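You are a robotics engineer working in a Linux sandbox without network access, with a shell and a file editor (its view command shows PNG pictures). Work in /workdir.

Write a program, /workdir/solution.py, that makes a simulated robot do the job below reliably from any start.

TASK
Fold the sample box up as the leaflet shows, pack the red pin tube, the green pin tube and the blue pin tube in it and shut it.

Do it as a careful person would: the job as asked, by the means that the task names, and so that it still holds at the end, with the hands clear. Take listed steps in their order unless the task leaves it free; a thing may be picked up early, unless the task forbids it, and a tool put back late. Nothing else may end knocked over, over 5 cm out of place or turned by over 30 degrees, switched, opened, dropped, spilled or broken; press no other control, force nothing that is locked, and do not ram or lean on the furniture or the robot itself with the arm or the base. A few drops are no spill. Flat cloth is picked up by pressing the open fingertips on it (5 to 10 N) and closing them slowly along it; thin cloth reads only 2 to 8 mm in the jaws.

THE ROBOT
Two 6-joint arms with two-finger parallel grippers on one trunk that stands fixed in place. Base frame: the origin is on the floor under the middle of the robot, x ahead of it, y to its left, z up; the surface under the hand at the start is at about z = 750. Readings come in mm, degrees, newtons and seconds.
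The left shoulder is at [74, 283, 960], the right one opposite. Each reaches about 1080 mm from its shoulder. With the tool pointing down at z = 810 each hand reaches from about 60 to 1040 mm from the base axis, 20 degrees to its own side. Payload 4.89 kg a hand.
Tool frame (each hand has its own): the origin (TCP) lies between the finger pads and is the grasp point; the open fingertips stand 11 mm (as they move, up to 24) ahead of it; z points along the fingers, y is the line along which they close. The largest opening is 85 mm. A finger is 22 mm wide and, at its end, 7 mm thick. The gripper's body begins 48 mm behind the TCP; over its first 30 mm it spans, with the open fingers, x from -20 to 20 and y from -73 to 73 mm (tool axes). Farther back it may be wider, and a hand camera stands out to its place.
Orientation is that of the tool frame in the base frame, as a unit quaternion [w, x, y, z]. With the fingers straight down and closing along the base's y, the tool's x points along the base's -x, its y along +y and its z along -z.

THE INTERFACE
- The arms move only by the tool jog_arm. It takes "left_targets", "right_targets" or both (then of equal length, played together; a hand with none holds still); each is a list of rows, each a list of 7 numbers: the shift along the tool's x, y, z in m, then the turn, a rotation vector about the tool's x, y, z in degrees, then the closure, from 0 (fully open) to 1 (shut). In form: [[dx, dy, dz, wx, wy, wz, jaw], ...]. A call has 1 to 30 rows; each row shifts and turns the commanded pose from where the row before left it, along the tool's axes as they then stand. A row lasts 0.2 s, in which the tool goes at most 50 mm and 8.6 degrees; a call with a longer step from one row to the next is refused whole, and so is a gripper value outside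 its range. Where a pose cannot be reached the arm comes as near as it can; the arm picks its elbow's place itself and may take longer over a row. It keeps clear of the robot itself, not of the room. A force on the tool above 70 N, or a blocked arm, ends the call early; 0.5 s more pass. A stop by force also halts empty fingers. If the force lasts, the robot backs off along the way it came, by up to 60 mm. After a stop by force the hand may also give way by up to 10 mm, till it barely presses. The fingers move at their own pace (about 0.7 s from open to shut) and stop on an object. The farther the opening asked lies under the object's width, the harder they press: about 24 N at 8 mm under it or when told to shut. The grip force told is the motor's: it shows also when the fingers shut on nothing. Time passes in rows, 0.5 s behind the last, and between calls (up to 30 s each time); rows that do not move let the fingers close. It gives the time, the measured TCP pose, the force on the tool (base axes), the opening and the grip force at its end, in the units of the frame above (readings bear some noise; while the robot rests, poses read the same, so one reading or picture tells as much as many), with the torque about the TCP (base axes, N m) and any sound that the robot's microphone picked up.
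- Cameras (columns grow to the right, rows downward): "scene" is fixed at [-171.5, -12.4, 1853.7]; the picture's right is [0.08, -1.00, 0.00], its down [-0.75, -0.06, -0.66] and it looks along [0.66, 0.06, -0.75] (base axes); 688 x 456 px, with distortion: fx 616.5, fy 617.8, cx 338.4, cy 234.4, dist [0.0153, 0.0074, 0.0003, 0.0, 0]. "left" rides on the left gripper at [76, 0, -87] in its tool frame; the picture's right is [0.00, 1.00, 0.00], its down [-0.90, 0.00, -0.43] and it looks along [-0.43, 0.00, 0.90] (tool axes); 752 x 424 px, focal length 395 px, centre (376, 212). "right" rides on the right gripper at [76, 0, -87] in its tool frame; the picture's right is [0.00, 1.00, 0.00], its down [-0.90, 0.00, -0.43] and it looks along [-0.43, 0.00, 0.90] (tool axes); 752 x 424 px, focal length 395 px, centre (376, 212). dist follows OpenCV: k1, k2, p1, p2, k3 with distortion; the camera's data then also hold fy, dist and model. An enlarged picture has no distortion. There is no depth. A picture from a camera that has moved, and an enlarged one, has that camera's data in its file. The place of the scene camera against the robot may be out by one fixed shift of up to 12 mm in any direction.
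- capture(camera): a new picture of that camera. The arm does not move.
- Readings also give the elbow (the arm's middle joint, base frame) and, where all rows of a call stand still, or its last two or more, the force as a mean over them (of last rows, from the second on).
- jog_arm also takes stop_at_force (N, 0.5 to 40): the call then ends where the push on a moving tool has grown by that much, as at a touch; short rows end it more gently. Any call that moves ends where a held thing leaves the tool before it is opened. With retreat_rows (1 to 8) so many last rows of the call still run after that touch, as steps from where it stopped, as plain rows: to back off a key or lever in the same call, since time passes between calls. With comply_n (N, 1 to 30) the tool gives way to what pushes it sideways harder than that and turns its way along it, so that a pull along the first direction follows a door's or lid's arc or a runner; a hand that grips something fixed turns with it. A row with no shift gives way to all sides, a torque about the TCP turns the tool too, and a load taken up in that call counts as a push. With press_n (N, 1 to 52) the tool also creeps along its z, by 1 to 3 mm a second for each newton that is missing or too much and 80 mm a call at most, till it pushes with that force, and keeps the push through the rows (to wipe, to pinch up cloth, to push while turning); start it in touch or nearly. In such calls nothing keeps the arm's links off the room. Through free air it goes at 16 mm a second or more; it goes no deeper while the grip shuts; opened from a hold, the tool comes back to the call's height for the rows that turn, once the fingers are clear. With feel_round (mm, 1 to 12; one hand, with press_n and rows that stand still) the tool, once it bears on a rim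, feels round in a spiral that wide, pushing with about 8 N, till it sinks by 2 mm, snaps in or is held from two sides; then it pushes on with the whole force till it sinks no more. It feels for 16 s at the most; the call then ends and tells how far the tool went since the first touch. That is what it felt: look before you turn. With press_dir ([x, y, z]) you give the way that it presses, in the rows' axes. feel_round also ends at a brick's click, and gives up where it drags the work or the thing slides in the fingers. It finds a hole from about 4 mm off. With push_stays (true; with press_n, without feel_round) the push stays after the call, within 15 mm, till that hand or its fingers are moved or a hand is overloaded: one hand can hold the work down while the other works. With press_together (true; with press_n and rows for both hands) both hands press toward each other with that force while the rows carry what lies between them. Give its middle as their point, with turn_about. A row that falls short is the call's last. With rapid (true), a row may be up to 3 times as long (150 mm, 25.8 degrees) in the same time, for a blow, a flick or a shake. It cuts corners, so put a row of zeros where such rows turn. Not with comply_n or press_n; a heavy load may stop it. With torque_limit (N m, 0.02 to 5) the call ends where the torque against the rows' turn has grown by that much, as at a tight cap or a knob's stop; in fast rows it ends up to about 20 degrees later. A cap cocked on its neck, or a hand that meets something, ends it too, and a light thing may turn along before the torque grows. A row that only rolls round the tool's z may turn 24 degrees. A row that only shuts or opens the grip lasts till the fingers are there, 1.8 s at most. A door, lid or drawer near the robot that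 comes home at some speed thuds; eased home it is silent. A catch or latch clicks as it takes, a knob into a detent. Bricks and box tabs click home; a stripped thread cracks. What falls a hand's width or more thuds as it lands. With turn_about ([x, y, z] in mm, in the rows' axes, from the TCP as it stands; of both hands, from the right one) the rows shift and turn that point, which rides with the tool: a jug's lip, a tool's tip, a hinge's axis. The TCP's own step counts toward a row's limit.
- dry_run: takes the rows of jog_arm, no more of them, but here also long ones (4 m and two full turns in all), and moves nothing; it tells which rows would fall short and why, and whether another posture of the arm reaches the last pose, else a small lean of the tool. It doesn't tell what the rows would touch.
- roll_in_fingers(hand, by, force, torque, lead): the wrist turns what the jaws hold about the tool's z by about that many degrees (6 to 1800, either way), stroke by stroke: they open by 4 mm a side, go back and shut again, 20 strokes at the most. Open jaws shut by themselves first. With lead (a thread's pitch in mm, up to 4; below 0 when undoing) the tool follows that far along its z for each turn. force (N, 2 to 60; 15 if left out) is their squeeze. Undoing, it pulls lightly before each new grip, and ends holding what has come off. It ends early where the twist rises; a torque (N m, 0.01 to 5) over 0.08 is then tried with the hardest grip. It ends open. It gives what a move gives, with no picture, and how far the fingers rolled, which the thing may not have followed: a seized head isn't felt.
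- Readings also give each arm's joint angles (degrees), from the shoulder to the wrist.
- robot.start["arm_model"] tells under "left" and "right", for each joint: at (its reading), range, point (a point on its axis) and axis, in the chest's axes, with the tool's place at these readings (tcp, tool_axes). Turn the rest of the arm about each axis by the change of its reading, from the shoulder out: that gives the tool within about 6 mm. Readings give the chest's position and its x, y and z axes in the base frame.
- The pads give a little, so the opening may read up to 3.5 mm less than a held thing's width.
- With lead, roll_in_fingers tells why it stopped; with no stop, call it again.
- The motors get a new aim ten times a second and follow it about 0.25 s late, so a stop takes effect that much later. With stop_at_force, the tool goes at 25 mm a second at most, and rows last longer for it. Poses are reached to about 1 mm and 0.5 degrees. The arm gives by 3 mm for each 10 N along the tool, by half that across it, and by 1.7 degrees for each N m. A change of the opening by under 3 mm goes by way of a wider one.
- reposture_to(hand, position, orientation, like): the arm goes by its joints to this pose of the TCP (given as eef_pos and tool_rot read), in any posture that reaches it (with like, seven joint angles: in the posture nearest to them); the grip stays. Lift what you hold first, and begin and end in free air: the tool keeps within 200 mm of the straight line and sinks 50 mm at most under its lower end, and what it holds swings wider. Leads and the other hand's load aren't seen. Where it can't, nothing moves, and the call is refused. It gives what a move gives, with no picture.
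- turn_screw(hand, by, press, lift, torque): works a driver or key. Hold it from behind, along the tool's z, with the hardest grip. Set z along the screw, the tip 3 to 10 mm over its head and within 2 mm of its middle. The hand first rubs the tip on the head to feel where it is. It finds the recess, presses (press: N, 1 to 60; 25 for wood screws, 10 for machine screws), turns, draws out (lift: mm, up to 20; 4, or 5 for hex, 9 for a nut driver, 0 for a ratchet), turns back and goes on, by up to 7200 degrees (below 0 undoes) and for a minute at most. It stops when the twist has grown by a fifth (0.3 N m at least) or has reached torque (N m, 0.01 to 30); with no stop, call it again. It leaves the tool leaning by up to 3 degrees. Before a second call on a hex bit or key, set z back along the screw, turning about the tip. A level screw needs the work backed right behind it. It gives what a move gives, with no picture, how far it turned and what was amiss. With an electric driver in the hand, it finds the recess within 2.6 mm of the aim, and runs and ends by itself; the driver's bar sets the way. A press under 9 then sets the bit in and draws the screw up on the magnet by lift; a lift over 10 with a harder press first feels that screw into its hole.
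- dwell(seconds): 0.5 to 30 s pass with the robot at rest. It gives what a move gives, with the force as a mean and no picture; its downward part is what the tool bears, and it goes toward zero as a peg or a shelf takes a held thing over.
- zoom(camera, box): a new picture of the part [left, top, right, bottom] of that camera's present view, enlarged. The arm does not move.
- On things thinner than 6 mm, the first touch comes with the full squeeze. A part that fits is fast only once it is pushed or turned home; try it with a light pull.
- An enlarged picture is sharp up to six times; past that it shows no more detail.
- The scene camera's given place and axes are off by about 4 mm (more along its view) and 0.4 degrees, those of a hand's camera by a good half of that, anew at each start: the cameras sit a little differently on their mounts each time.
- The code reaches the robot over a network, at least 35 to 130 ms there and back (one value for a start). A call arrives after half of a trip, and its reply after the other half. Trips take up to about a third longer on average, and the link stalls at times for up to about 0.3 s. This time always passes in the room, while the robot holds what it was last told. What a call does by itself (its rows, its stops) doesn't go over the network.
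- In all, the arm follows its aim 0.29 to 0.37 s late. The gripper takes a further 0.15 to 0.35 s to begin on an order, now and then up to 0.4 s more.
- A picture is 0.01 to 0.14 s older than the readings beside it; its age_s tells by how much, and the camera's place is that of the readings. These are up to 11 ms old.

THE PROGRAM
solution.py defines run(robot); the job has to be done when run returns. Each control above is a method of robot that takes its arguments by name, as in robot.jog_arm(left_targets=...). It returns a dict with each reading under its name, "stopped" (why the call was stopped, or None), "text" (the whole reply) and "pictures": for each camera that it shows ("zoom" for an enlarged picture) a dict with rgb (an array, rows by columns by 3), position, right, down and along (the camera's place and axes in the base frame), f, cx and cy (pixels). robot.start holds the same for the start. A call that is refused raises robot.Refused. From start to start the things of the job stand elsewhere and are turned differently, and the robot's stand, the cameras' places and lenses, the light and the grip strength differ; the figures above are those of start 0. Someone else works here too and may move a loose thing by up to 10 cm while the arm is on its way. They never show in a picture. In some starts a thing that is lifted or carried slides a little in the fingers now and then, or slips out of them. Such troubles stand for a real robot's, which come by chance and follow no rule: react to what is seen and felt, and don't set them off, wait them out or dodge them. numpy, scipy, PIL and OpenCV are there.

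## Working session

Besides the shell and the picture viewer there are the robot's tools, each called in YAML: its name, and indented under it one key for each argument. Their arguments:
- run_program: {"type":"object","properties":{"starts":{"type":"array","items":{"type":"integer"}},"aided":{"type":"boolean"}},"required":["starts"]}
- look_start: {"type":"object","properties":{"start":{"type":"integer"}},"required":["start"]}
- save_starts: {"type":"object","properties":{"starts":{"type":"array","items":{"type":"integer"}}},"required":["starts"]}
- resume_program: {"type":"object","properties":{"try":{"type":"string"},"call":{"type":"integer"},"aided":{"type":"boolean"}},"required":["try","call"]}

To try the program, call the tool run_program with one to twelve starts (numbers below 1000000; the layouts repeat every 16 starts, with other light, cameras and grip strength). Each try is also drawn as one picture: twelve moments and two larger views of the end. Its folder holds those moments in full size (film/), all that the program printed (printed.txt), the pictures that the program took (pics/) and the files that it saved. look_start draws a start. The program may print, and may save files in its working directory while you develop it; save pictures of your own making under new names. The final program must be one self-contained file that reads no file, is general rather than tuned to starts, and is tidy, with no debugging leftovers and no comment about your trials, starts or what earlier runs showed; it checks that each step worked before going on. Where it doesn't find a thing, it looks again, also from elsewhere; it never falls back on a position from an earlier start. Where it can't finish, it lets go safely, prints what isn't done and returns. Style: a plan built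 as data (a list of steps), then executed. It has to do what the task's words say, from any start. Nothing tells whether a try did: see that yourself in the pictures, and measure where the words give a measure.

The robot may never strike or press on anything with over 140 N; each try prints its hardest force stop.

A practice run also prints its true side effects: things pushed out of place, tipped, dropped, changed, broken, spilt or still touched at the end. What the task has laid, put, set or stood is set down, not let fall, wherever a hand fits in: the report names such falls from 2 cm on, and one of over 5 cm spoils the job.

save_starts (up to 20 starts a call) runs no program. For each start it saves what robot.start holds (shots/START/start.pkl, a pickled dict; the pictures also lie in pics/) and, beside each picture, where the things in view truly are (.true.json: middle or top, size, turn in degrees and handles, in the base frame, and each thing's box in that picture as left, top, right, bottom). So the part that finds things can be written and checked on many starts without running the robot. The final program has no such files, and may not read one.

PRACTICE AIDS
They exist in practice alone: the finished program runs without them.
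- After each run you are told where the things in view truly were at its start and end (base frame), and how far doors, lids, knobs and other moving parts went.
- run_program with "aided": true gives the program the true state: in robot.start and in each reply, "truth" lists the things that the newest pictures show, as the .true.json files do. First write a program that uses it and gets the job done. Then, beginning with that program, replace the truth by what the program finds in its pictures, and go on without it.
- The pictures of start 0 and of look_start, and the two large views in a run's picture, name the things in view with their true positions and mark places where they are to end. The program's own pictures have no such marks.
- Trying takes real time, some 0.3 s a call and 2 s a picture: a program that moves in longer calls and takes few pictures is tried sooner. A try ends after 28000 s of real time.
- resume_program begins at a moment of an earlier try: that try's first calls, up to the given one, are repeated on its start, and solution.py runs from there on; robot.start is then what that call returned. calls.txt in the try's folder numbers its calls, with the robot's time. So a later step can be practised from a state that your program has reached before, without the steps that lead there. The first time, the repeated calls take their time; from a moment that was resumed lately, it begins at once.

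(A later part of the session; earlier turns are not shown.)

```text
truly, at the start (base frame, mm): sample box middle [774.0, 191.0, 751.0], turned -92.0 degrees; red pin tube middle [644.0, -185.0, 760.0], turned -102.0 degrees; sample box inside top [775.0, 191.0, 753.0], turned -92.0 degrees; green pin tube middle [721.0, -77.0, 760.0], turned -87.0 degrees; blue pin tube middle [833.0, -148.0, 760.0], turned 14.0 degrees; sample box inner wall middle [654.0, 195.0, 751.0], turned to 0.0 degrees (shut 90.0, open 0.0); sample box wall top middle [676.0, 195.0, 751.0], turned to -0.0 degrees (shut 90.0, open 0.0); sample box front wall middle [698.0, 194.0, 751.0], turned to -0.0 degrees (shut 90.0, open 0.0); sample box right front ear middle [693.0, 79.0, 751.0], turned to 0.0 degrees (shut 90.0, open 0.0); sample box left front ear middle [701.0, 309.0, 751.0], turned to 0.0 degrees (shut 90.0, open 0.0); sample box right side middle [770.0, 76.0, 751.0], turned to 0.0 degrees (shut 90.0, open 0.0); sample box left side middle [778.0, 307.0, 751.0], turned to 0.0 degrees (shut 90.0, open 0.0); sample box back wall middle [850.0, 189.0, 751.0], turned to -0.0 degrees (shut 90.0, open 0.0); sample box right back ear middle [845.0, 74.0, 751.0], turned to 0.0 degrees (shut 90.0, open 0.0); sample box left back ear middle [853.0, 304.0, 751.0], turned to 0.0 degrees (shut 90.0, open 0.0); sample box lid middle [920.0, 187.0, 751.0], turned to -0.0 degrees (shut 90.0, open 0.0)
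truly, at the end (base frame, mm): sample box middle [697.0, -34.0, 751.0], turned -1.0 degrees; sample box inside top [697.0, -33.0, 753.0], turned -1.0 degrees
truly, parts that move: sample box inner wall turns from 90 (shut) to 0 (open) degrees: 0 at the start, 0 to 131 on the way, 96.3 at the end; sample box wall top turns from 90 (shut) to 0 (open) degrees: -0 at the start, -0 to 86.6 on the way, 82.5 at the end; sample box front wall turns from 90 (shut) to 0 (open) degrees: -0 at the start, -0.1 to 90.8 on the way, 89.2 at the end; sample box right front ear turns from 90 (shut) to 0 (open) degrees: 0 at the start, -24.2 to 152 on the way, 89.5 at the end; sample box left front ear turns from 90 (shut) to 0 (open) degrees: 0 at the start, -23 to 155.2 on the way, 89.5 at the end; sample box right side turns from 90 (shut) to 0 (open) degrees: 0 at the start, 0 to 144.4 on the way, 88.5 at the end; sample box left side turns from 90 (shut) to 0 (open) degrees: 0 at the start, 0 to 144 on the way, 89.1 at the end; sample box back wall turns from 90 (shut) to 0 (open) degrees: -0 at the start, -0.3 to 90.8 on the way, 87.5 at the end
done: find the blank, the leaflet and the tubes
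done: feel how far the table reaches
done: fold up the first side
done: fold up the second side
done: fold in the right front ear
done: fold in the right back ear
done: fold in the left front ear
done: fold in the left back ear
done: straighten the left side
done: straighten the right side
done: fold up the inner wall
done: stand the front wall up
done: roll the front wall over the ears and lock its tabs
done: pack the red pin tube
done: push the red pin tube to the front
done: pack the green pin tube
done: push the green pin tube to the front
done: pack the blue pin tube
done: push the blue pin tube to the front
done: push in the right back ear
done: push in the left back ear
done: fold up the left wing
done: fold up the right wing
done: fold up the flap
done: raise the back wall and the lid
done: shut the lid with its wings and flap inside

start 345684: the program ran to its end; ended at 1599 s after 767 calls; force stops 0; side effects: none; picture: runs/079_start345684/film.png
truly, at the start (base frame, mm): sample box middle [830.0, 74.0, 751.0], turned 42.0 degrees; red pin tube middle [544.0, -13.0, 760.0], turned -76.0 degrees; sample box inside top [829.0, 75.0, 753.0], turned 42.0 degrees; green pin tube middle [695.0, -208.0, 760.0], turned 88.0 degrees; blue pin tube middle [659.0, -96.0, 760.0], turned -127.0 degrees; sample box lid flap middle [688.0, 232.0, 751.0], turned to 0.0 degrees (shut 90.0, open 0.0); sample box lid middle [732.0, 182.0, 751.0], turned to -0.0 degrees (shut 90.0, open 0.0); sample box left lid wing middle [652.0, 113.0, 751.0], turned to 0.0 degrees (shut 90.0, open 0.0); sample box right lid wing middle [809.0, 255.0, 751.0], turned to 0.0 degrees (shut 90.0, open 0.0); sample box back wall middle [779.0, 130.0, 751.0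], turned to -0.0 degrees (shut 90.0, open 0.0); sample box left back ear middle [694.0, 52.0, 751.0], turned to 0.0 degrees (shut 90.0, open 0.0); sample box right back ear middle [866.0, 206.0, 751.0], turned to 0.0 degrees (shut 90.0, open 0.0); sample box left side middle [744.0, -4.0, 751.0], turned to 0.0 degrees (shut 90.0, open 0.0); sample box right side middle [916.0, 151.0, 751.0], turned to 0.0 degrees (shut 90.0, open 0.0); sample box left front ear middle [795.0, -61.0, 751.0], turned to 0.0 degrees (shut 90.0, open 0.0)
truly, at the end (base frame, mm): sample box middle [617.0, -54.0, 751.0], turned -45.0 degrees; sample box inside top [618.0, -52.0, 753.0], turned -45.0 degrees; sample box wall top middle [579.0, -91.0, 790.0], turned to 85.5 degrees (shut 90.0, open 0.0)
truly, parts that move: sample box lid flap turns from 90 (shut) to 0 (open) degrees: 0 at the start, 0 to 112.1 on the way, 84.5 at the end; sample box lid turns from 90 (shut) to 0 (open) degrees: -0 at the start, -0.1 to 94.9 on the way, 94.9 at the end; sample box left lid wing turns from 90 (shut) to 0 (open) degrees: 0 at the start, 0 to 169.5 on the way, 93 at the end; sample box right lid wing turns from 90 (shut) to 0 (open) degrees: 0 at the start, 0 to 167.1 on the way, 91.4 at the end; sample box back wall turns from 90 (shut) to 0 (open) degrees: -0 at the start, -0.2 to 90.8 on the way, 87.3 at the end; sample box left back ear turns from 90 (shut) to 0 (open) degrees: 0 at the start, -23.2 to 163.7 on the way, 89.3 at the end; sample box right back ear turns from 90 (shut) to 0 (open) degrees: 0 at the start, -13.3 to 166.5 on the way, 89.3 at the end; sample box left side turns from 90 (shut) to 0 (open) degrees: 0 at the start, 0 to 144.1 on the way, 89.4 at the end
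done: find the blank, the leaflet and the tubes
done: feel how far the table reaches
done: fold up the first side
done: fold up the second side
done: fold in the right front ear
done: fold in the right back ear
done: fold in the left front ear
done: fold in the left back ear
done: straighten the left side
done: straighten the right side
done: fold up the inner wall
done: stand the front wall up
done: roll the front wall over the ears and lock its tabs
done: pack the red pin tube
done: push the red pin tube to the front
done: pack the green pin tube
done: push the green pin tube to the front
done: pack the blue pin tube
done: push the blue pin tube to the front
done: push in the right back ear
done: push in the left back ear
done: fold up the left wing
done: fold up the right wing
done: fold up the flap
done: raise the back wall and the lid
done: shut the lid with its wings and flap inside

start 456790: the program ran to its end; ended at 1699 s after 805 calls; force stops 0; side effects: none; picture: runs/079_start456790/film.png
truly, at the start (base frame, mm): sample box middle [774.0, 155.0, 751.0], turned -142.0 degrees; red pin tube middle [482.0, -51.0, 760.0], turned 75.0 degrees; sample box inside top [775.0, 154.0, 753.0], turned -142.0 degrees; green pin tube middle [610.0, -60.0, 760.0], turned -143.0 degrees; blue pin tube middle [736.0, -171.0, 760.0], turned -150.0 degrees; sample box inner wall middle [701.0, 250.0, 751.0], turned to 0.0 degrees (shut 90.0, open 0.0); sample box wall top middle [714.0, 233.0, 751.0], turned to -0.0 degrees (shut 90.0, open 0.0); sample box front wall middle [728.0, 215.0, 751.0], turned to -0.0 degrees (shut 90.0, open 0.0); sample box left front ear middle [819.0, 286.0, 751.0], turned to 0.0 degrees (shut 90.0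, open 0.0); sample box right front ear middle [636.0, 146.0, 751.0], turned to 0.0 degrees (shut 90.0, open 0.0); sample box left side middle [866.0, 226.0, 751.0], turned to 0.0 degrees (shut 90.0, open 0.0); sample box right side middle [682.0, 85.0, 751.0], turned to 0.0 degrees (shut 90.0, open 0.0); sample box back wall middle [820.0, 95.0, 751.0], turned to -0.0 degrees (shut 90.0, open 0.0); sample box left back ear middle [911.0, 166.0, 751.0], turned to 0.0 degrees (shut 90.0, open 0.0); sample box right back ear middle [728.0, 25.0, 751.0], turned to 0.0 degrees (shut 90.0, open 0.0); sample box lid middle [863.0, 39.0, 751.0], turned to -0.0 degrees (shut 90.0, open 0.0)
truly, at the end (base frame, mm): sample box middle [609.0, -35.0, 751.0], turned -44.0 degrees; sample box inside top [610.0, -34.0, 753.0], turned -44.0 degrees
truly, parts that move: sample box inner wall turns from 90 (shut) to 0 (open) degrees: 0 at the start, 0 to 123.6 on the way, 94.3 at the end; sample box wall top turns from 90 (shut) to 0 (open) degrees: -0 at the start, -0 to 88.7 on the way, 84.6 at the end; sample box front wall turns from 90 (shut) to 0 (open) degrees: -0 at the start, -0 to 90.7 on the way, 89.2 at the end; sample box left front ear turns from 90 (shut) to 0 (open) degrees: 0 at the start, -16.4 to 150.2 on the way, 89.5 at the end; sample box right front ear turns from 90 (shut) to 0 (open) degrees: 0 at the start, -14.9 to 153.4 on the way, 89.5 at the end; sample box left side turns from 90 (shut) to 0 (open) degrees: 0 at the start, 0 to 141.6 on the way, 89.2 at the end; sample box right side turns from 90 (shut) to 0 (open) degrees: 0 at the start, 0 to 141.3 on the way, 89.2 at the end; sample box back wall turns from 90 (shut) to 0 (open) degrees: -0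 at the start, -0.3 to 90.7 on the way, 88.8 at the end
done: find the blank, the leaflet and the tubes
done: feel how far the table reaches
done: fold up the first side
done: fold up the second side
done: fold in the right front ear
done: fold in the right back ear
done: fold in the left front ear
done: fold in the left back ear
done: straighten the left side
done: straighten the right side
done: fold up the inner wall
done: stand the front wall up
done: roll the front wall over the ears and lock its tabs
done: pack the red pin tube
done: push the red pin tube to the front
done: pack the green pin tube
done: push the green pin tube to the front
done: pack the blue pin tube
done: push the blue pin tube to the front
done: push in the right back ear
done: push in the left back ear
done: fold up the left wing
done: fold up the right wing
done: fold up the flap
done: raise the back wall and the lid
done: shut the lid with its wings and flap inside

start 567896: the program ran to its end; ended at 1594 s after 798 calls; force stops 0; side effects: none; picture: runs/079_start567896/film.png
truly, at the start (base frame, mm): sample box middle [818.0, 150.0, 751.0], turned -17.0 degrees; red pin tube middle [557.0, 3.0, 760.0], turned 155.0 degrees; sample box inside top [818.0, 151.0, 753.0], turned -17.0 degrees; green pin tube middle [687.0, 31.0, 760.0], turned -43.0 degrees; blue pin tube middle [717.0, -152.0, 760.0], turned -29.0 degrees; sample box left lid wing middle [761.0, 323.0, 751.0], turned to 0.0 degrees (shut 90.0, open 0.0); sample box left back ear middle [730.0, 256.0, 751.0], turned to 0.0 degrees (shut 90.0, open 0.0); sample box left side middle [707.0, 184.0, 751.0], turned to 0.0 degrees (shut 90.0, open 0.0); sample box lid middle [861.0, 289.0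, 751.0], turned to -0.0 degrees (shut 90.0, open 0.0); sample box back wall middle [840.0, 222.0, 751.0], turned to -0.0 degrees (shut 90.0, open 0.0); sample box lid flap middle [881.0, 353.0, 751.0], turned to 0.0 degrees (shut 90.0, open 0.0); sample box left front ear middle [685.0, 111.0, 751.0], turned to 0.0 degrees (shut 90.0, open 0.0); sample box front wall middle [795.0, 77.0, 751.0], turned to -0.0 degrees (shut 90.0, open 0.0); sample box wall top middle [789.0, 56.0, 751.0], turned to -0.0 degrees (shut 90.0, open 0.0); sample box right lid wing middle [963.0, 260.0, 751.0], turned to 0.0 degrees (shut 90.0, open 0.0); sample box inner wall middle [782.0, 35.0, 751.0], turned to 0.0 degrees (shut 90.0, open 0.0)
truly, at the end (base frame, mm): sample box middle [593.0, -6.0, 751.0], turned -47.0 degrees; sample box inside top [594.0, -4.0, 753.0], turned -47.0 degrees
truly, parts that move: sample box left lid wing turns from 90 (shut) to 0 (open) degrees: 0 at the start, 0 to 167.9 on the way, 92.3 at the end; sample box left back ear turns from 90 (shut) to 0 (open) degrees: 0 at the start, -23.3 to 164.8 on the way, 89.4 at the end; sample box left side turns from 90 (shut) to 0 (open) degrees: 0 at the start, 0 to 144.1 on the way, 89.3 at the end; sample box lid turns from 90 (shut) to 0 (open) degrees: -0 at the start, -0.2 to 93.7 on the way, 93.7 at the end; sample box back wall turns from 90 (shut) to 0 (open) degrees: -0 at the start, -0.1 to 90.8 on the way, 88.6 at the end; sample box lid flap turns from 90 (shut) to 0 (open) degrees: 0 at the start, 0 to 111.6 on the way, 86.1 at the end; sample box left front ear turns from 90 (shut) to 0 (open) degrees: 0 at the start, -23.3 to 153.4 on the way, 89.5 at the end; sample box front wall turns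 from 90 (shut) to 0 (open) degrees: -0 at the start, -0 to 90.9 on the way, 89.2 at the end
done: find the blank, the leaflet and the tubes
done: feel how far the table reaches
done: fold up the first side
done: fold up the second side
done: fold in the right front ear
done: fold in the right back ear
done: fold in the left front ear
done: fold in the left back ear
done: straighten the left side
done: straighten the right side
done: fold up the inner wall
done: stand the front wall up
done: roll the front wall over the ears and lock its tabs
done: pack the red pin tube
done: push the red pin tube to the front
done: pack the green pin tube
done: push the green pin tube to the front
done: pack the blue pin tube
done: push the blue pin tube to the front
done: push in the right back ear
done: push in the left back ear
done: fold up the left wing
done: fold up the right wing
done: fold up the flap
done: raise the back wall and the lid
done: shut the lid with its wings and flap inside

start 718281: the program ran to its end; ended at 1604 s after 725 calls; force stops 0; side effects: none; picture: runs/079_start718281/film.png
truly, at the start (base frame, mm): sample box middle [759.0, 125.0, 751.0], turned -41.0 degrees; red pin tube middle [641.0, -198.0, 760.0], turned 42.0 degrees; sample box inside top [760.0, 126.0, 753.0], turned -41.0 degrees; green pin tube middle [420.0, 26.0, 760.0], turned -129.0 degrees; blue pin tube middle [544.0, -150.0, 760.0], turned -153.0 degrees; sample box left back ear middle [720.0, 257.0, 751.0], turned to 0.0 degrees (shut 90.0, open 0.0); sample box left side middle [671.0, 200.0, 751.0], turned to 0.0 degrees (shut 90.0, open 0.0); sample box left lid wing middle [776.0, 306.0, 751.0], turned to 0.0 degrees (shut 90.0, open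 0.0); sample box left front ear middle [622.0, 141.0, 751.0], turned to 0.0 degrees (shut 90.0, open 0.0); sample box back wall middle [809.0, 182.0, 751.0], turned to -0.0 degrees (shut 90.0, open 0.0); sample box inner wall middle [681.0, 33.0, 751.0], turned to 0.0 degrees (shut 90.0, open 0.0); sample box lid middle [854.0, 236.0, 751.0], turned to -0.0 degrees (shut 90.0, open 0.0); sample box wall top middle [696.0, 50.0, 751.0], turned to -0.0 degrees (shut 90.0, open 0.0); sample box front wall middle [710.0, 67.0, 751.0], turned to -0.0 degrees (shut 90.0, open 0.0); sample box lid flap middle [897.0, 286.0, 751.0], turned to 0.0 degrees (shut 90.0, open 0.0); sample box right front ear middle [797.0, -9.0, 751.0], turned to 0.0 degrees (shut 90.0, open 0.0)
truly, at the end (base frame, mm): sample box middle [588.0, 8.0, 751.0], turned -48.0 degrees; sample box inside top [589.0, 9.0, 753.0], turned -48.0 degrees
truly, parts that move: sample box left back ear turns from 90 (shut) to 0 (open) degrees: 0 at the start, -27.2 to 166.1 on the way, 89.2 at the end; sample box left side turns from 90 (shut) to 0 (open) degrees: 0 at the start, 0 to 145.6 on the way, 89.4 at the end; sample box left lid wing turns from 90 (shut) to 0 (open) degrees: 0 at the start, 0 to 170.2 on the way, 95.1 at the end; sample box left front ear turns from 90 (shut) to 0 (open) degrees: 0 at the start, -27.2 to 152.1 on the way, 89.5 at the end; sample box back wall turns from 90 (shut) to 0 (open) degrees: -0 at the start, -0.2 to 90.8 on the way, 86.8 at the end; sample box inner wall turns from 90 (shut) to 0 (open) degrees: 0 at the start, 0 to 125.5 on the way, 92.7 at the end; sample box lid turns from 90 (shut) to 0 (open) degrees: -0 at the start, -0.1 to 94.7 on the way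, 94.7 at the end; sample box wall top turns from 90 (shut) to 0 (open) degrees: -0 at the start, -0 to 89.1 on the way, 86.2 at the end
done: find the blank, the leaflet and the tubes
done: feel how far the table reaches
done: fold up the first side
done: fold up the second side
done: fold in the right front ear
done: fold in the right back ear
done: fold in the left front ear
done: fold in the left back ear
done: straighten the left side
done: straighten the right side
done: fold up the inner wall
done: stand the front wall up
done: roll the front wall over the ears and lock its tabs
done: pack the red pin tube
done: push the red pin tube to the front
done: pack the green pin tube
done: push the green pin tube to the front
done: pack the blue pin tube
done: push the blue pin tube to the front
done: push in the right back ear
done: push in the left back ear
done: fold up the left wing
done: fold up the right wing
done: fold up the flap
done: raise the back wall and the lid
done: shut the lid with its wings and flap inside

start 918271: the program ran to its end; ended at 1621 s after 789 calls; force stops 0; side effects: none; picture: runs/079_start918271/film.png
truly, at the start (base frame, mm): sample box middle [775.0, 149.0, 751.0], turned 172.0 degrees; red pin tube middle [469.0, 25.0, 760.0], turned 87.0 degrees; sample box inside top [775.0, 147.0, 753.0], turned 172.0 degrees; green pin tube middle [625.0, -206.0, 760.0], turned -75.0 degrees; blue pin tube middle [514.0, -59.0, 760.0], turned -131.0 degrees; sample box right front ear middle [671.0, 241.0, 751.0], turned to 0.0 degrees (shut 90.0, open 0.0); sample box right side middle [661.0, 165.0, 751.0], turned to 0.0 degrees (shut 90.0, open 0.0); sample box right back ear middle [651.0, 90.0,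 751.0], turned to 0.0 degrees (shut 90.0, open 0.0); sample box right lid wing middle [650.0, 16.0, 751.0], turned to 0.0 degrees (shut 90.0, open 0.0); sample box lid flap middle [746.0, -61.0, 751.0], turned to 0.0 degrees (shut 90.0, open 0.0); sample box front wall middle [786.0, 224.0, 751.0], turned to -0.0 degrees (shut 90.0, open 0.0); sample box wall top middle [789.0, 246.0, 751.0], turned to -0.0 degrees (shut 90.0, open 0.0); sample box inner wall middle [792.0, 268.0, 751.0], turned to 0.0 degrees (shut 90.0, open 0.0); sample box back wall middle [765.0, 74.0, 751.0], turned to -0.0 degrees (shut 90.0, open 0.0); sample box lid middle [755.0, 4.0, 751.0], turned to -0.0 degrees (shut 90.0, open 0.0)
truly, at the end (base frame, mm): sample box middle [590.0, 42.0, 751.0], turned -45.0 degrees; sample box inside top [592.0, 43.0, 753.0], turned -45.0 degrees; sample box left lid wing middle [529.0, 110.0, 774.0], turned to 94.0 degrees (shut 90.0, open 0.0); sample box left side middle [522.0, 110.0, 771.0], turned to 89.4 degrees (shut 90.0, open 0.0)
truly, parts that move: sample box right front ear turns from 90 (shut) to 0 (open) degrees: 0 at the start, -19.3 to 151.3 on the way, 89.5 at the end; sample box right side turns from 90 (shut) to 0 (open) degrees: 0 at the start, 0 to 142.6 on the way, 89.4 at the end; sample box right back ear turns from 90 (shut) to 0 (open) degrees: 0 at the start, -19.3 to 165.9 on the way, 89.2 at the end; sample box right lid wing turns from 90 (shut) to 0 (open) degrees: 0 at the start, 0 to 170.2 on the way, 94.8 at the end; sample box lid flap turns from 90 (shut) to 0 (open) degrees: 0 at the start, 0 to 110.2 on the way, 84.3 at the end; sample box front wall turns from 90 (shut) to 0 (open) degrees: -0 at the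 start, -0 to 90.8 on the way, 89.2 at the end; sample box wall top turns from 90 (shut) to 0 (open) degrees: -0 at the start, -1.8 to 88.2 on the way, 86 at the end; sample box inner wall turns from 90 (shut) to 0 (open) degrees: 0 at the start, 0 to 129.4 on the way, 92.9 at the end
done: find the blank, the leaflet and the tubes
done: feel how far the table reaches
done: fold up the first side
done: fold up the second side
done: fold in the right front ear
done: fold in the right back ear
done: fold in the left front ear
done: fold in the left back ear
done: straighten the left side
done: straighten the right side
done: fold up the inner wall
done: stand the front wall up
done: roll the front wall over the ears and lock its tabs
done: pack the red pin tube
done: push the red pin tube to the front
done: pack the green pin tube
done: push the green pin tube to the front
done: pack the blue pin tube
done: push the blue pin tube to the front
done: push in the right back ear
done: push in the left back ear
done: fold up the left wing
done: fold up the right wing
done: fold up the flap
done: raise the back wall and the lid
done: shut the lid with its wings and flap inside
```

```bash
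cd /workdir/runs; for d in 079_*; do echo "$d done=$(grep -c '^done' $d/printed.txt) $(grep -v '^done' $d/printed.txt | tr '\n' ';')"; done
```

```text
079_start123458 done=26 
079_start345684 done=26 
079_start456790 done=26 
079_start567896 done=26 
079_start60000 done=26 
079_start718281 done=26 
079_start8801 done=26 
079_start8803 done=26 
079_start8805 done=26 
079_start8807 done=26 
079_start8814 done=26 
079_start918271 done=26 
```

```bash
cd /workdir && cmp solution.py dev/final_c.py && md5sum solution.py && ls -d runs/079_* && ls runs/079_*8801*/film | head -30 && ls runs/079_*8801*/pics | wc -l && ls runs/079_*8801*
```

```text
cd25c318f8447a251cbdbd486a1cbe4c  solution.py
runs/079_start123458
runs/079_start345684
runs/079_start456790
runs/079_start567896
runs/079_start60000
runs/079_start718281
runs/079_start8801
runs/079_start8803
runs/079_start8805
runs/079_start8807
runs/079_start8814
runs/079_start918271
00_0s.png
01_50s.png
02_102s.png
03_165s.png
04_257s.png
05_372s.png
06_579s.png
07_798s.png
08_986s.png
09_1152s.png
10_1425s.png
11_1645s.png
208
calls.txt
film
film.png
pics
printed.txt
solution.py
```

```bash
cd /workdir && python3 - <<'E'
import glob
from PIL import Image, ImageDraw
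ds=sorted(glob.glob('runs/079_*'))
ims=[]
for d in ds:
    f=sorted(glob.glob(d+'/film/11_*'))[0]
    im=Image.open(f).convert('RGB'); print(d,im.size)
    ims.append((d,im))
w,h=ims[0][1].size
s=480/w
W,H=int(w*s),int(h*s)
M=Image.new('RGB',(W*4,H*3))
for i,(d,im) in enumerate(ims):
    t=im.resize((W,H)); ImageDraw.Draw(t).text((5,5),d,fill=(255,255,0))
    M.paste(t,((i%4)*W,(i//4)*H))
M.save('/tmp/m079.png')
E
ls runs/079_start8801/pics | tail -40; cat runs/079_start8801/printed.txt | tail -40
```

```text
runs/079_start123458 (640, 400)
runs/079_start345684 (640, 400)
runs/079_start456790 (640, 400)
runs/079_start567896 (640, 400)
runs/079_start60000 (640, 400)
runs/079_start718281 (640, 400)
runs/079_start8801 (640, 400)
runs/079_start8803 (640, 400)
runs/079_start8805 (640, 400)
runs/079_start8807 (640, 400)
runs/079_start8814 (640, 400)
runs/079_start918271 (640, 400)
659_right.json
659_right.png
678_left.json
678_left.png
679_right.json
679_right.png
697_left.json
697_left.png
698_right.json
698_right.png
705_left.json
705_left.png
724_left.json
724_left.png
725_right.json
725_right.png
733_right.json
733_right.png
752_left.json
752_left.png
753_right.json
753_right.png
763_left.json
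763_left.png
778_left.json
778_left.png
779_right.json
779_right.png
784_left.json
784_left.png
805_left.json
805_left.png
806_right.json
806_right.png
811_left.json
811_left.png
841_left.json
841_left.png
842_right.json
842_right.png
done: find the blank, the leaflet and the tubes
done: feel how far the table reaches
done: fold up the first side
done: fold up the second side
done: fold in the right front ear
done: fold in the right back ear
done: fold in the left front ear
done: fold in the left back ear
done: straighten the left side
done: straighten the right side
done: fold up the inner wall
done: stand the front wall up
done: roll the front wall over the ears and lock its tabs
done: pack the red pin tube
done: push the red pin tube to the front
done: pack the green pin tube
done: push the green pin tube to the front
done: pack the blue pin tube
done: push the blue pin tube to the front
done: push in the right back ear
done: push in the left back ear
done: fold up the left wing
done: fold up the right wing
done: fold up the flap
done: raise the back wall and the lid
done: shut the lid with its wings and flap inside
```

View /tmp/m079.png

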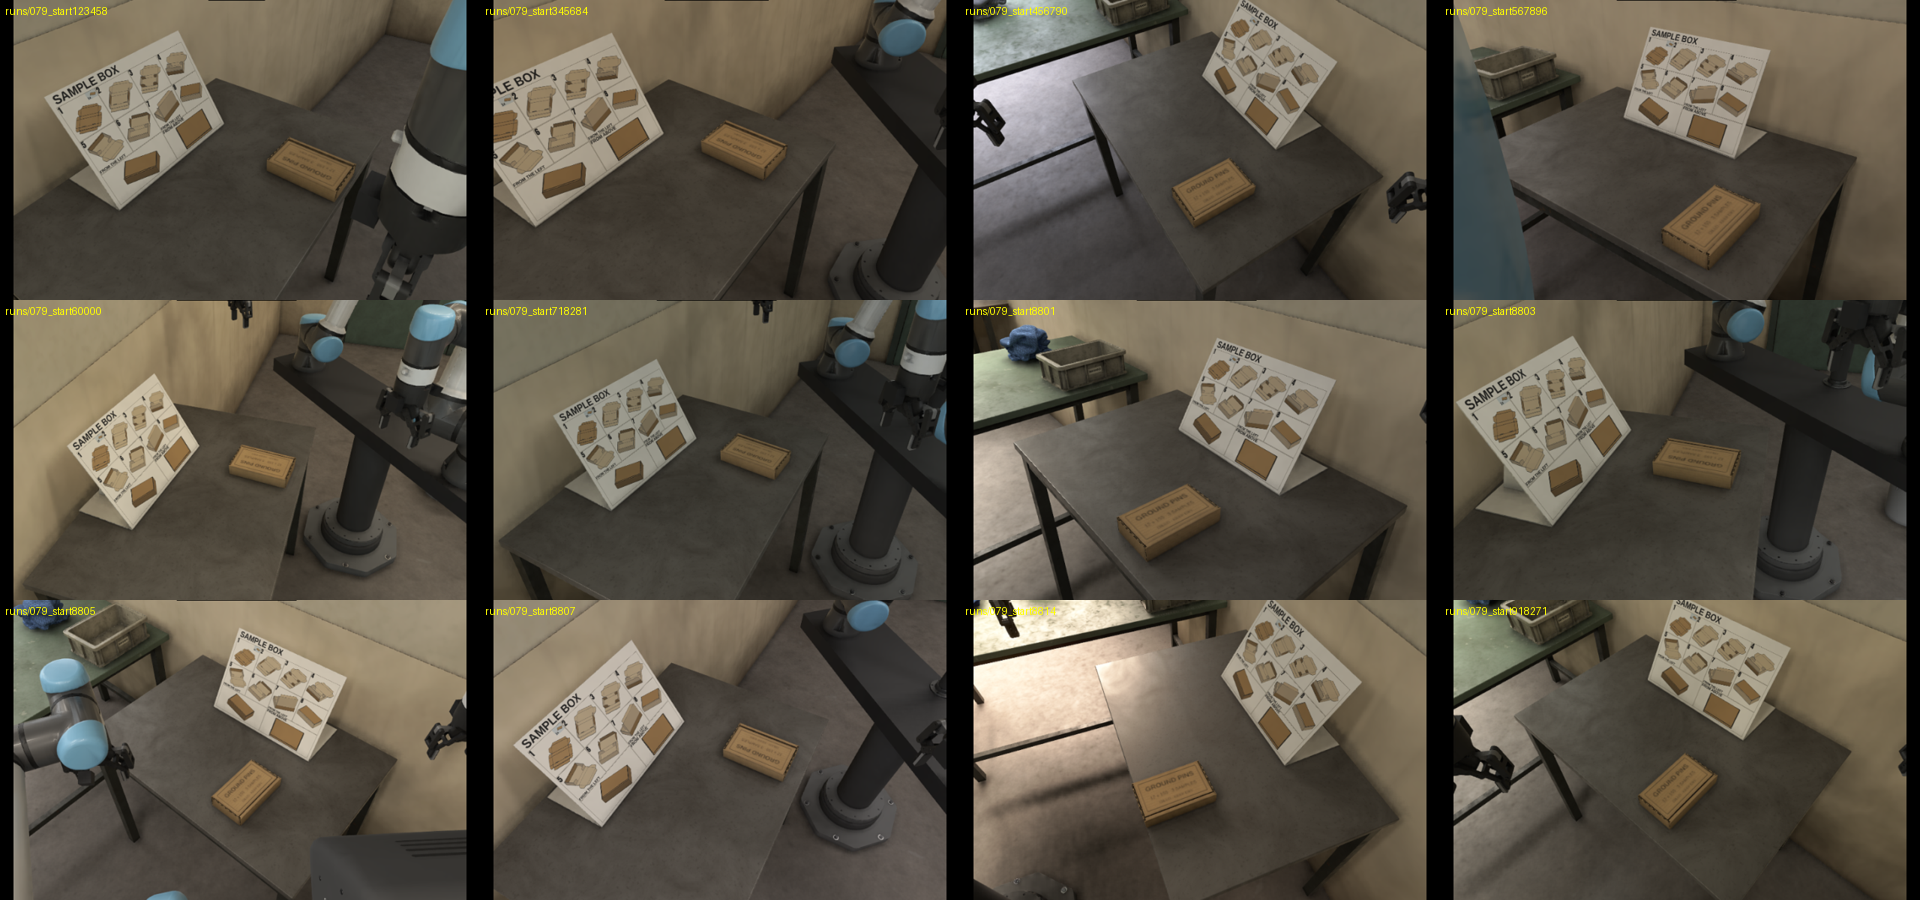

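```bash
cd /workdir && python3 - <<'E'
import glob
from PIL import Image, ImageDraw
ds=sorted(glob.glob('runs/079_*'))
W,H=480,300
M=Image.new('RGB',(W*4,H*3))
for i,d in enumerate(ds):
    f=sorted(glob.glob(d+'/film/10_*'))[0]
    t=Image.open(f).convert('RGB').resize((W,H)); ImageDraw.Draw(t).text((5,5),f,fill=(255,255,0))
    M.paste(t,((i%4)*W,(i//4)*H))
M.save('/tmp/m079b.png')
W,H=480,271
M=Image.new('RGB',(W*4,H*3))
for i,d in enumerate(ds):
    fs=sorted(glob.glob(d+'/pics/*_left.png'), key=lambda s:int(s.split('/')[-1].split('_')[0]))
    f=fs[-5]
    t=Image.open(f).convert('RGB').resize((W,H)); ImageDraw.Draw(t).text((5,5),f,fill=(255,255,0))
    M.paste(t,((i%4)*W,(i//4)*H))
M.save('/tmp/m079c.png')
E
grep -c '^done' runs/079_*/printed.txt; grep -v '^done' runs/079_*/printed.txt; grep -nE 'open\(|imread|imwrite|np\.load|pickle|truth' solution.py
```

```text
runs/079_start123458/printed.txt:26
runs/079_start345684/printed.txt:26
runs/079_start456790/printed.txt:26
runs/079_start567896/printed.txt:26
runs/079_start60000/printed.txt:26
runs/079_start718281/printed.txt:26
runs/079_start8801/printed.txt:26
runs/079_start8803/printed.txt:26
runs/079_start8805/printed.txt:26
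runs/079_start8807/printed.txt:26
runs/079_start8814/printed.txt:26
runs/079_start918271/printed.txt:26
```

View /tmp/m079b.png

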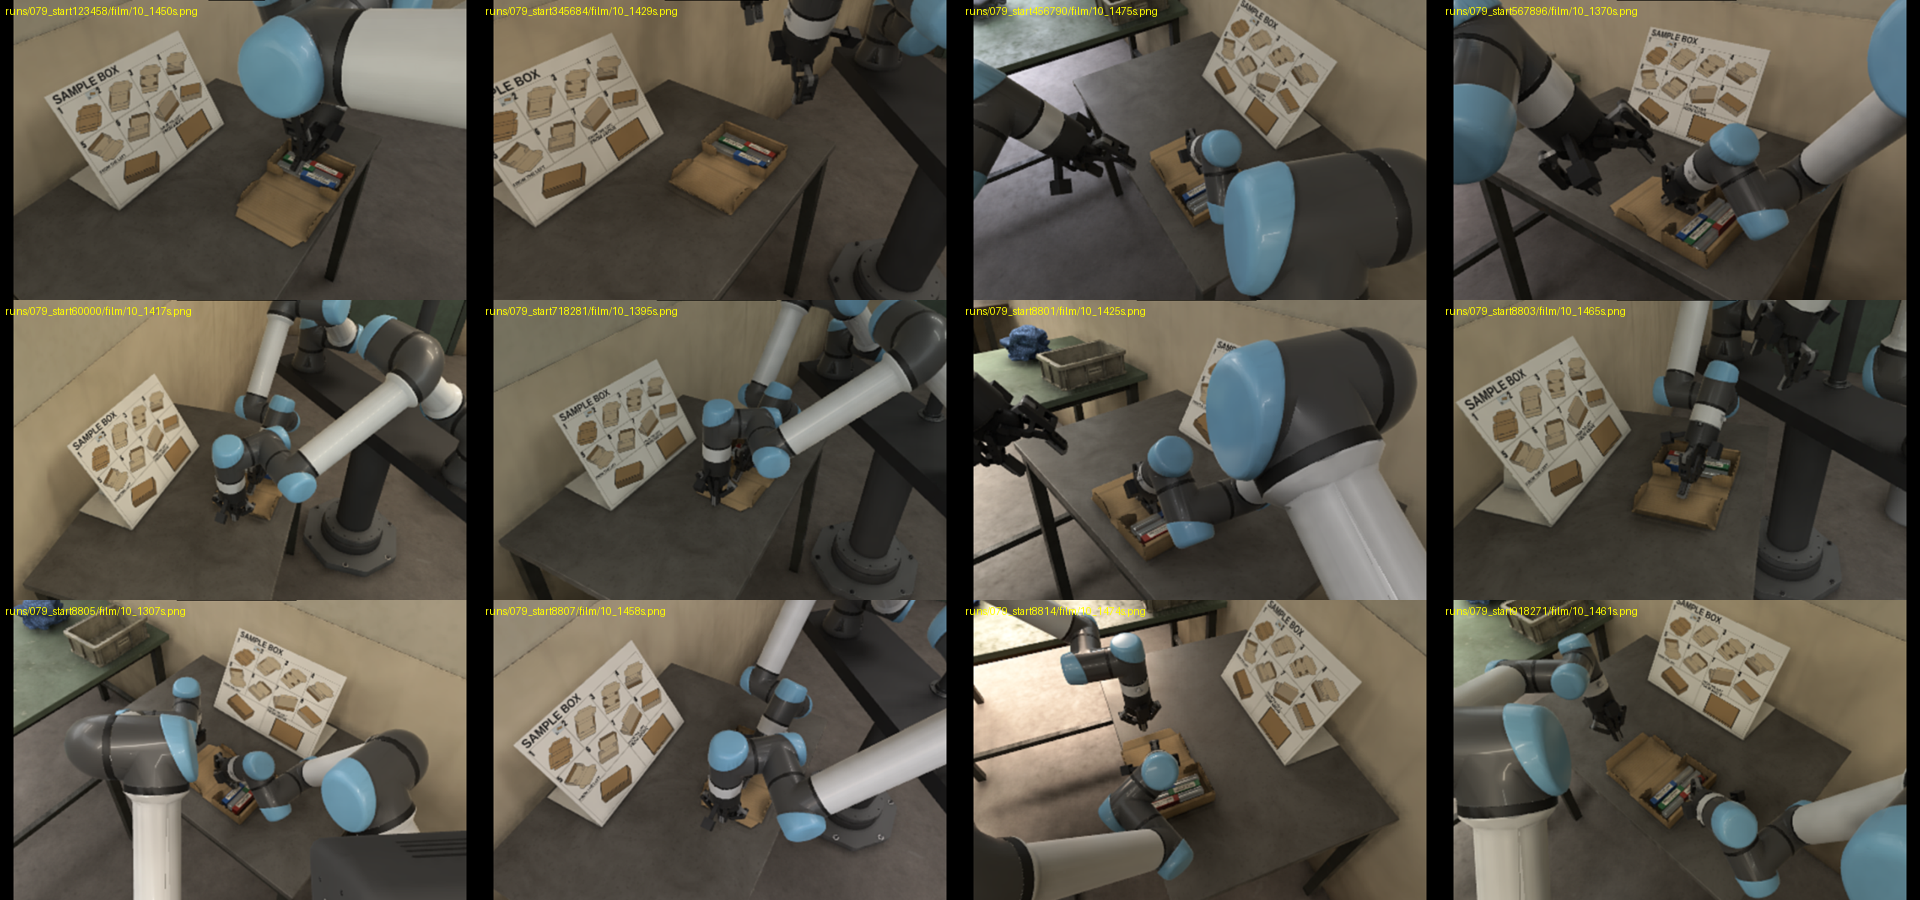

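View /tmp/m079c.png

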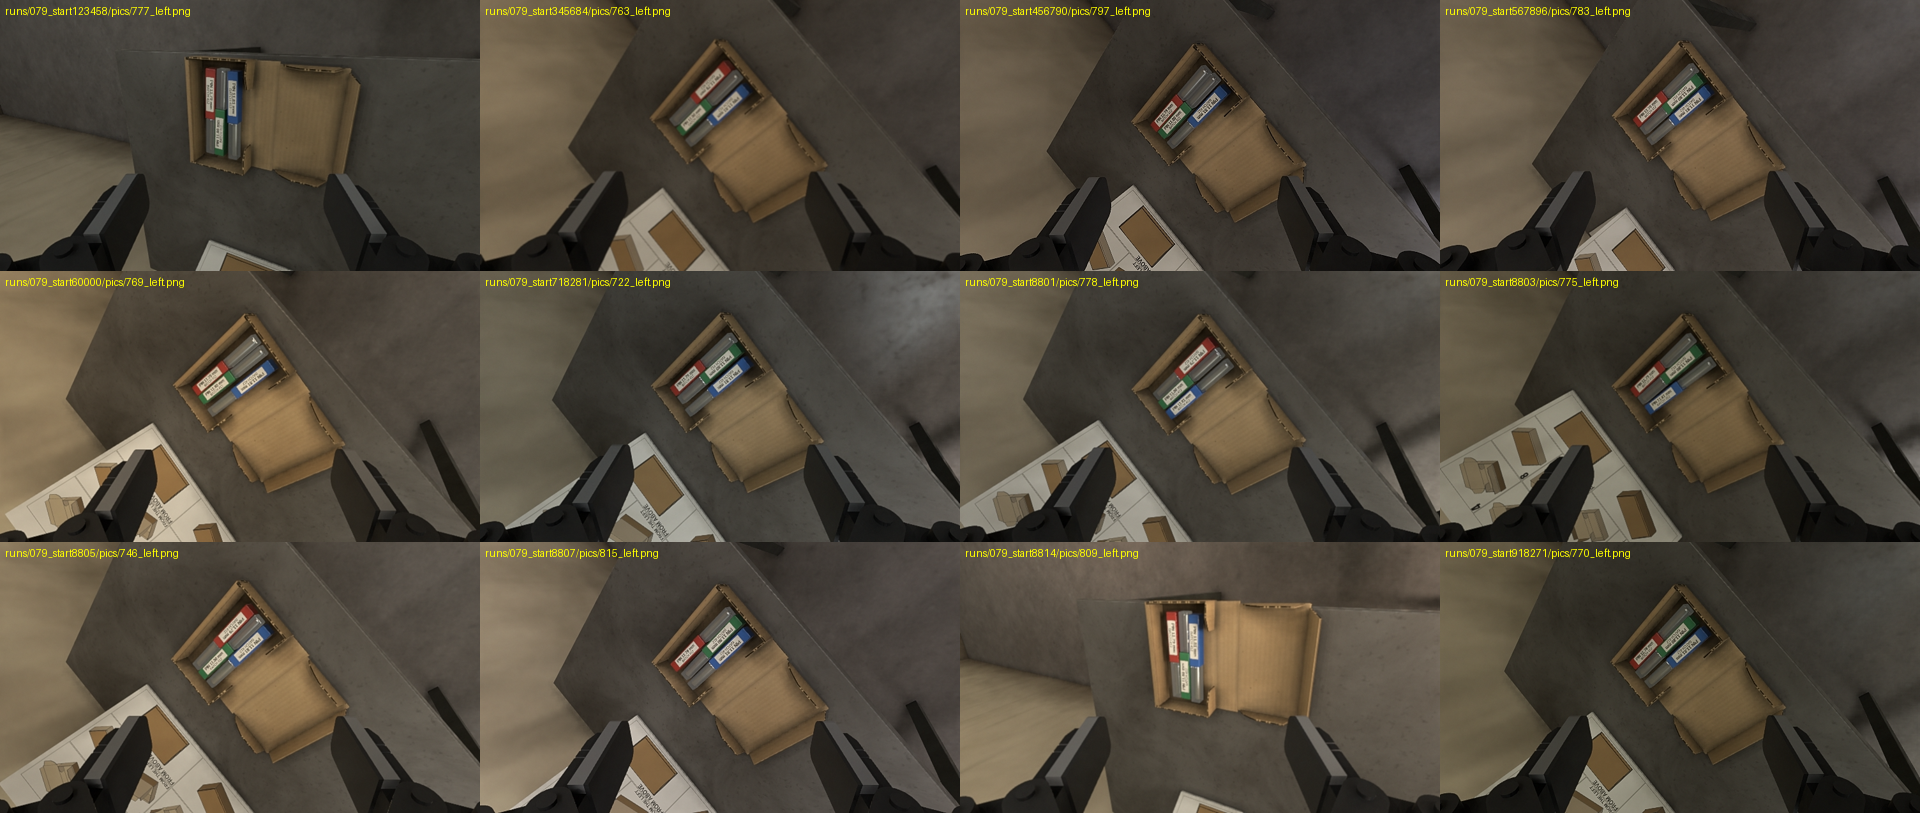

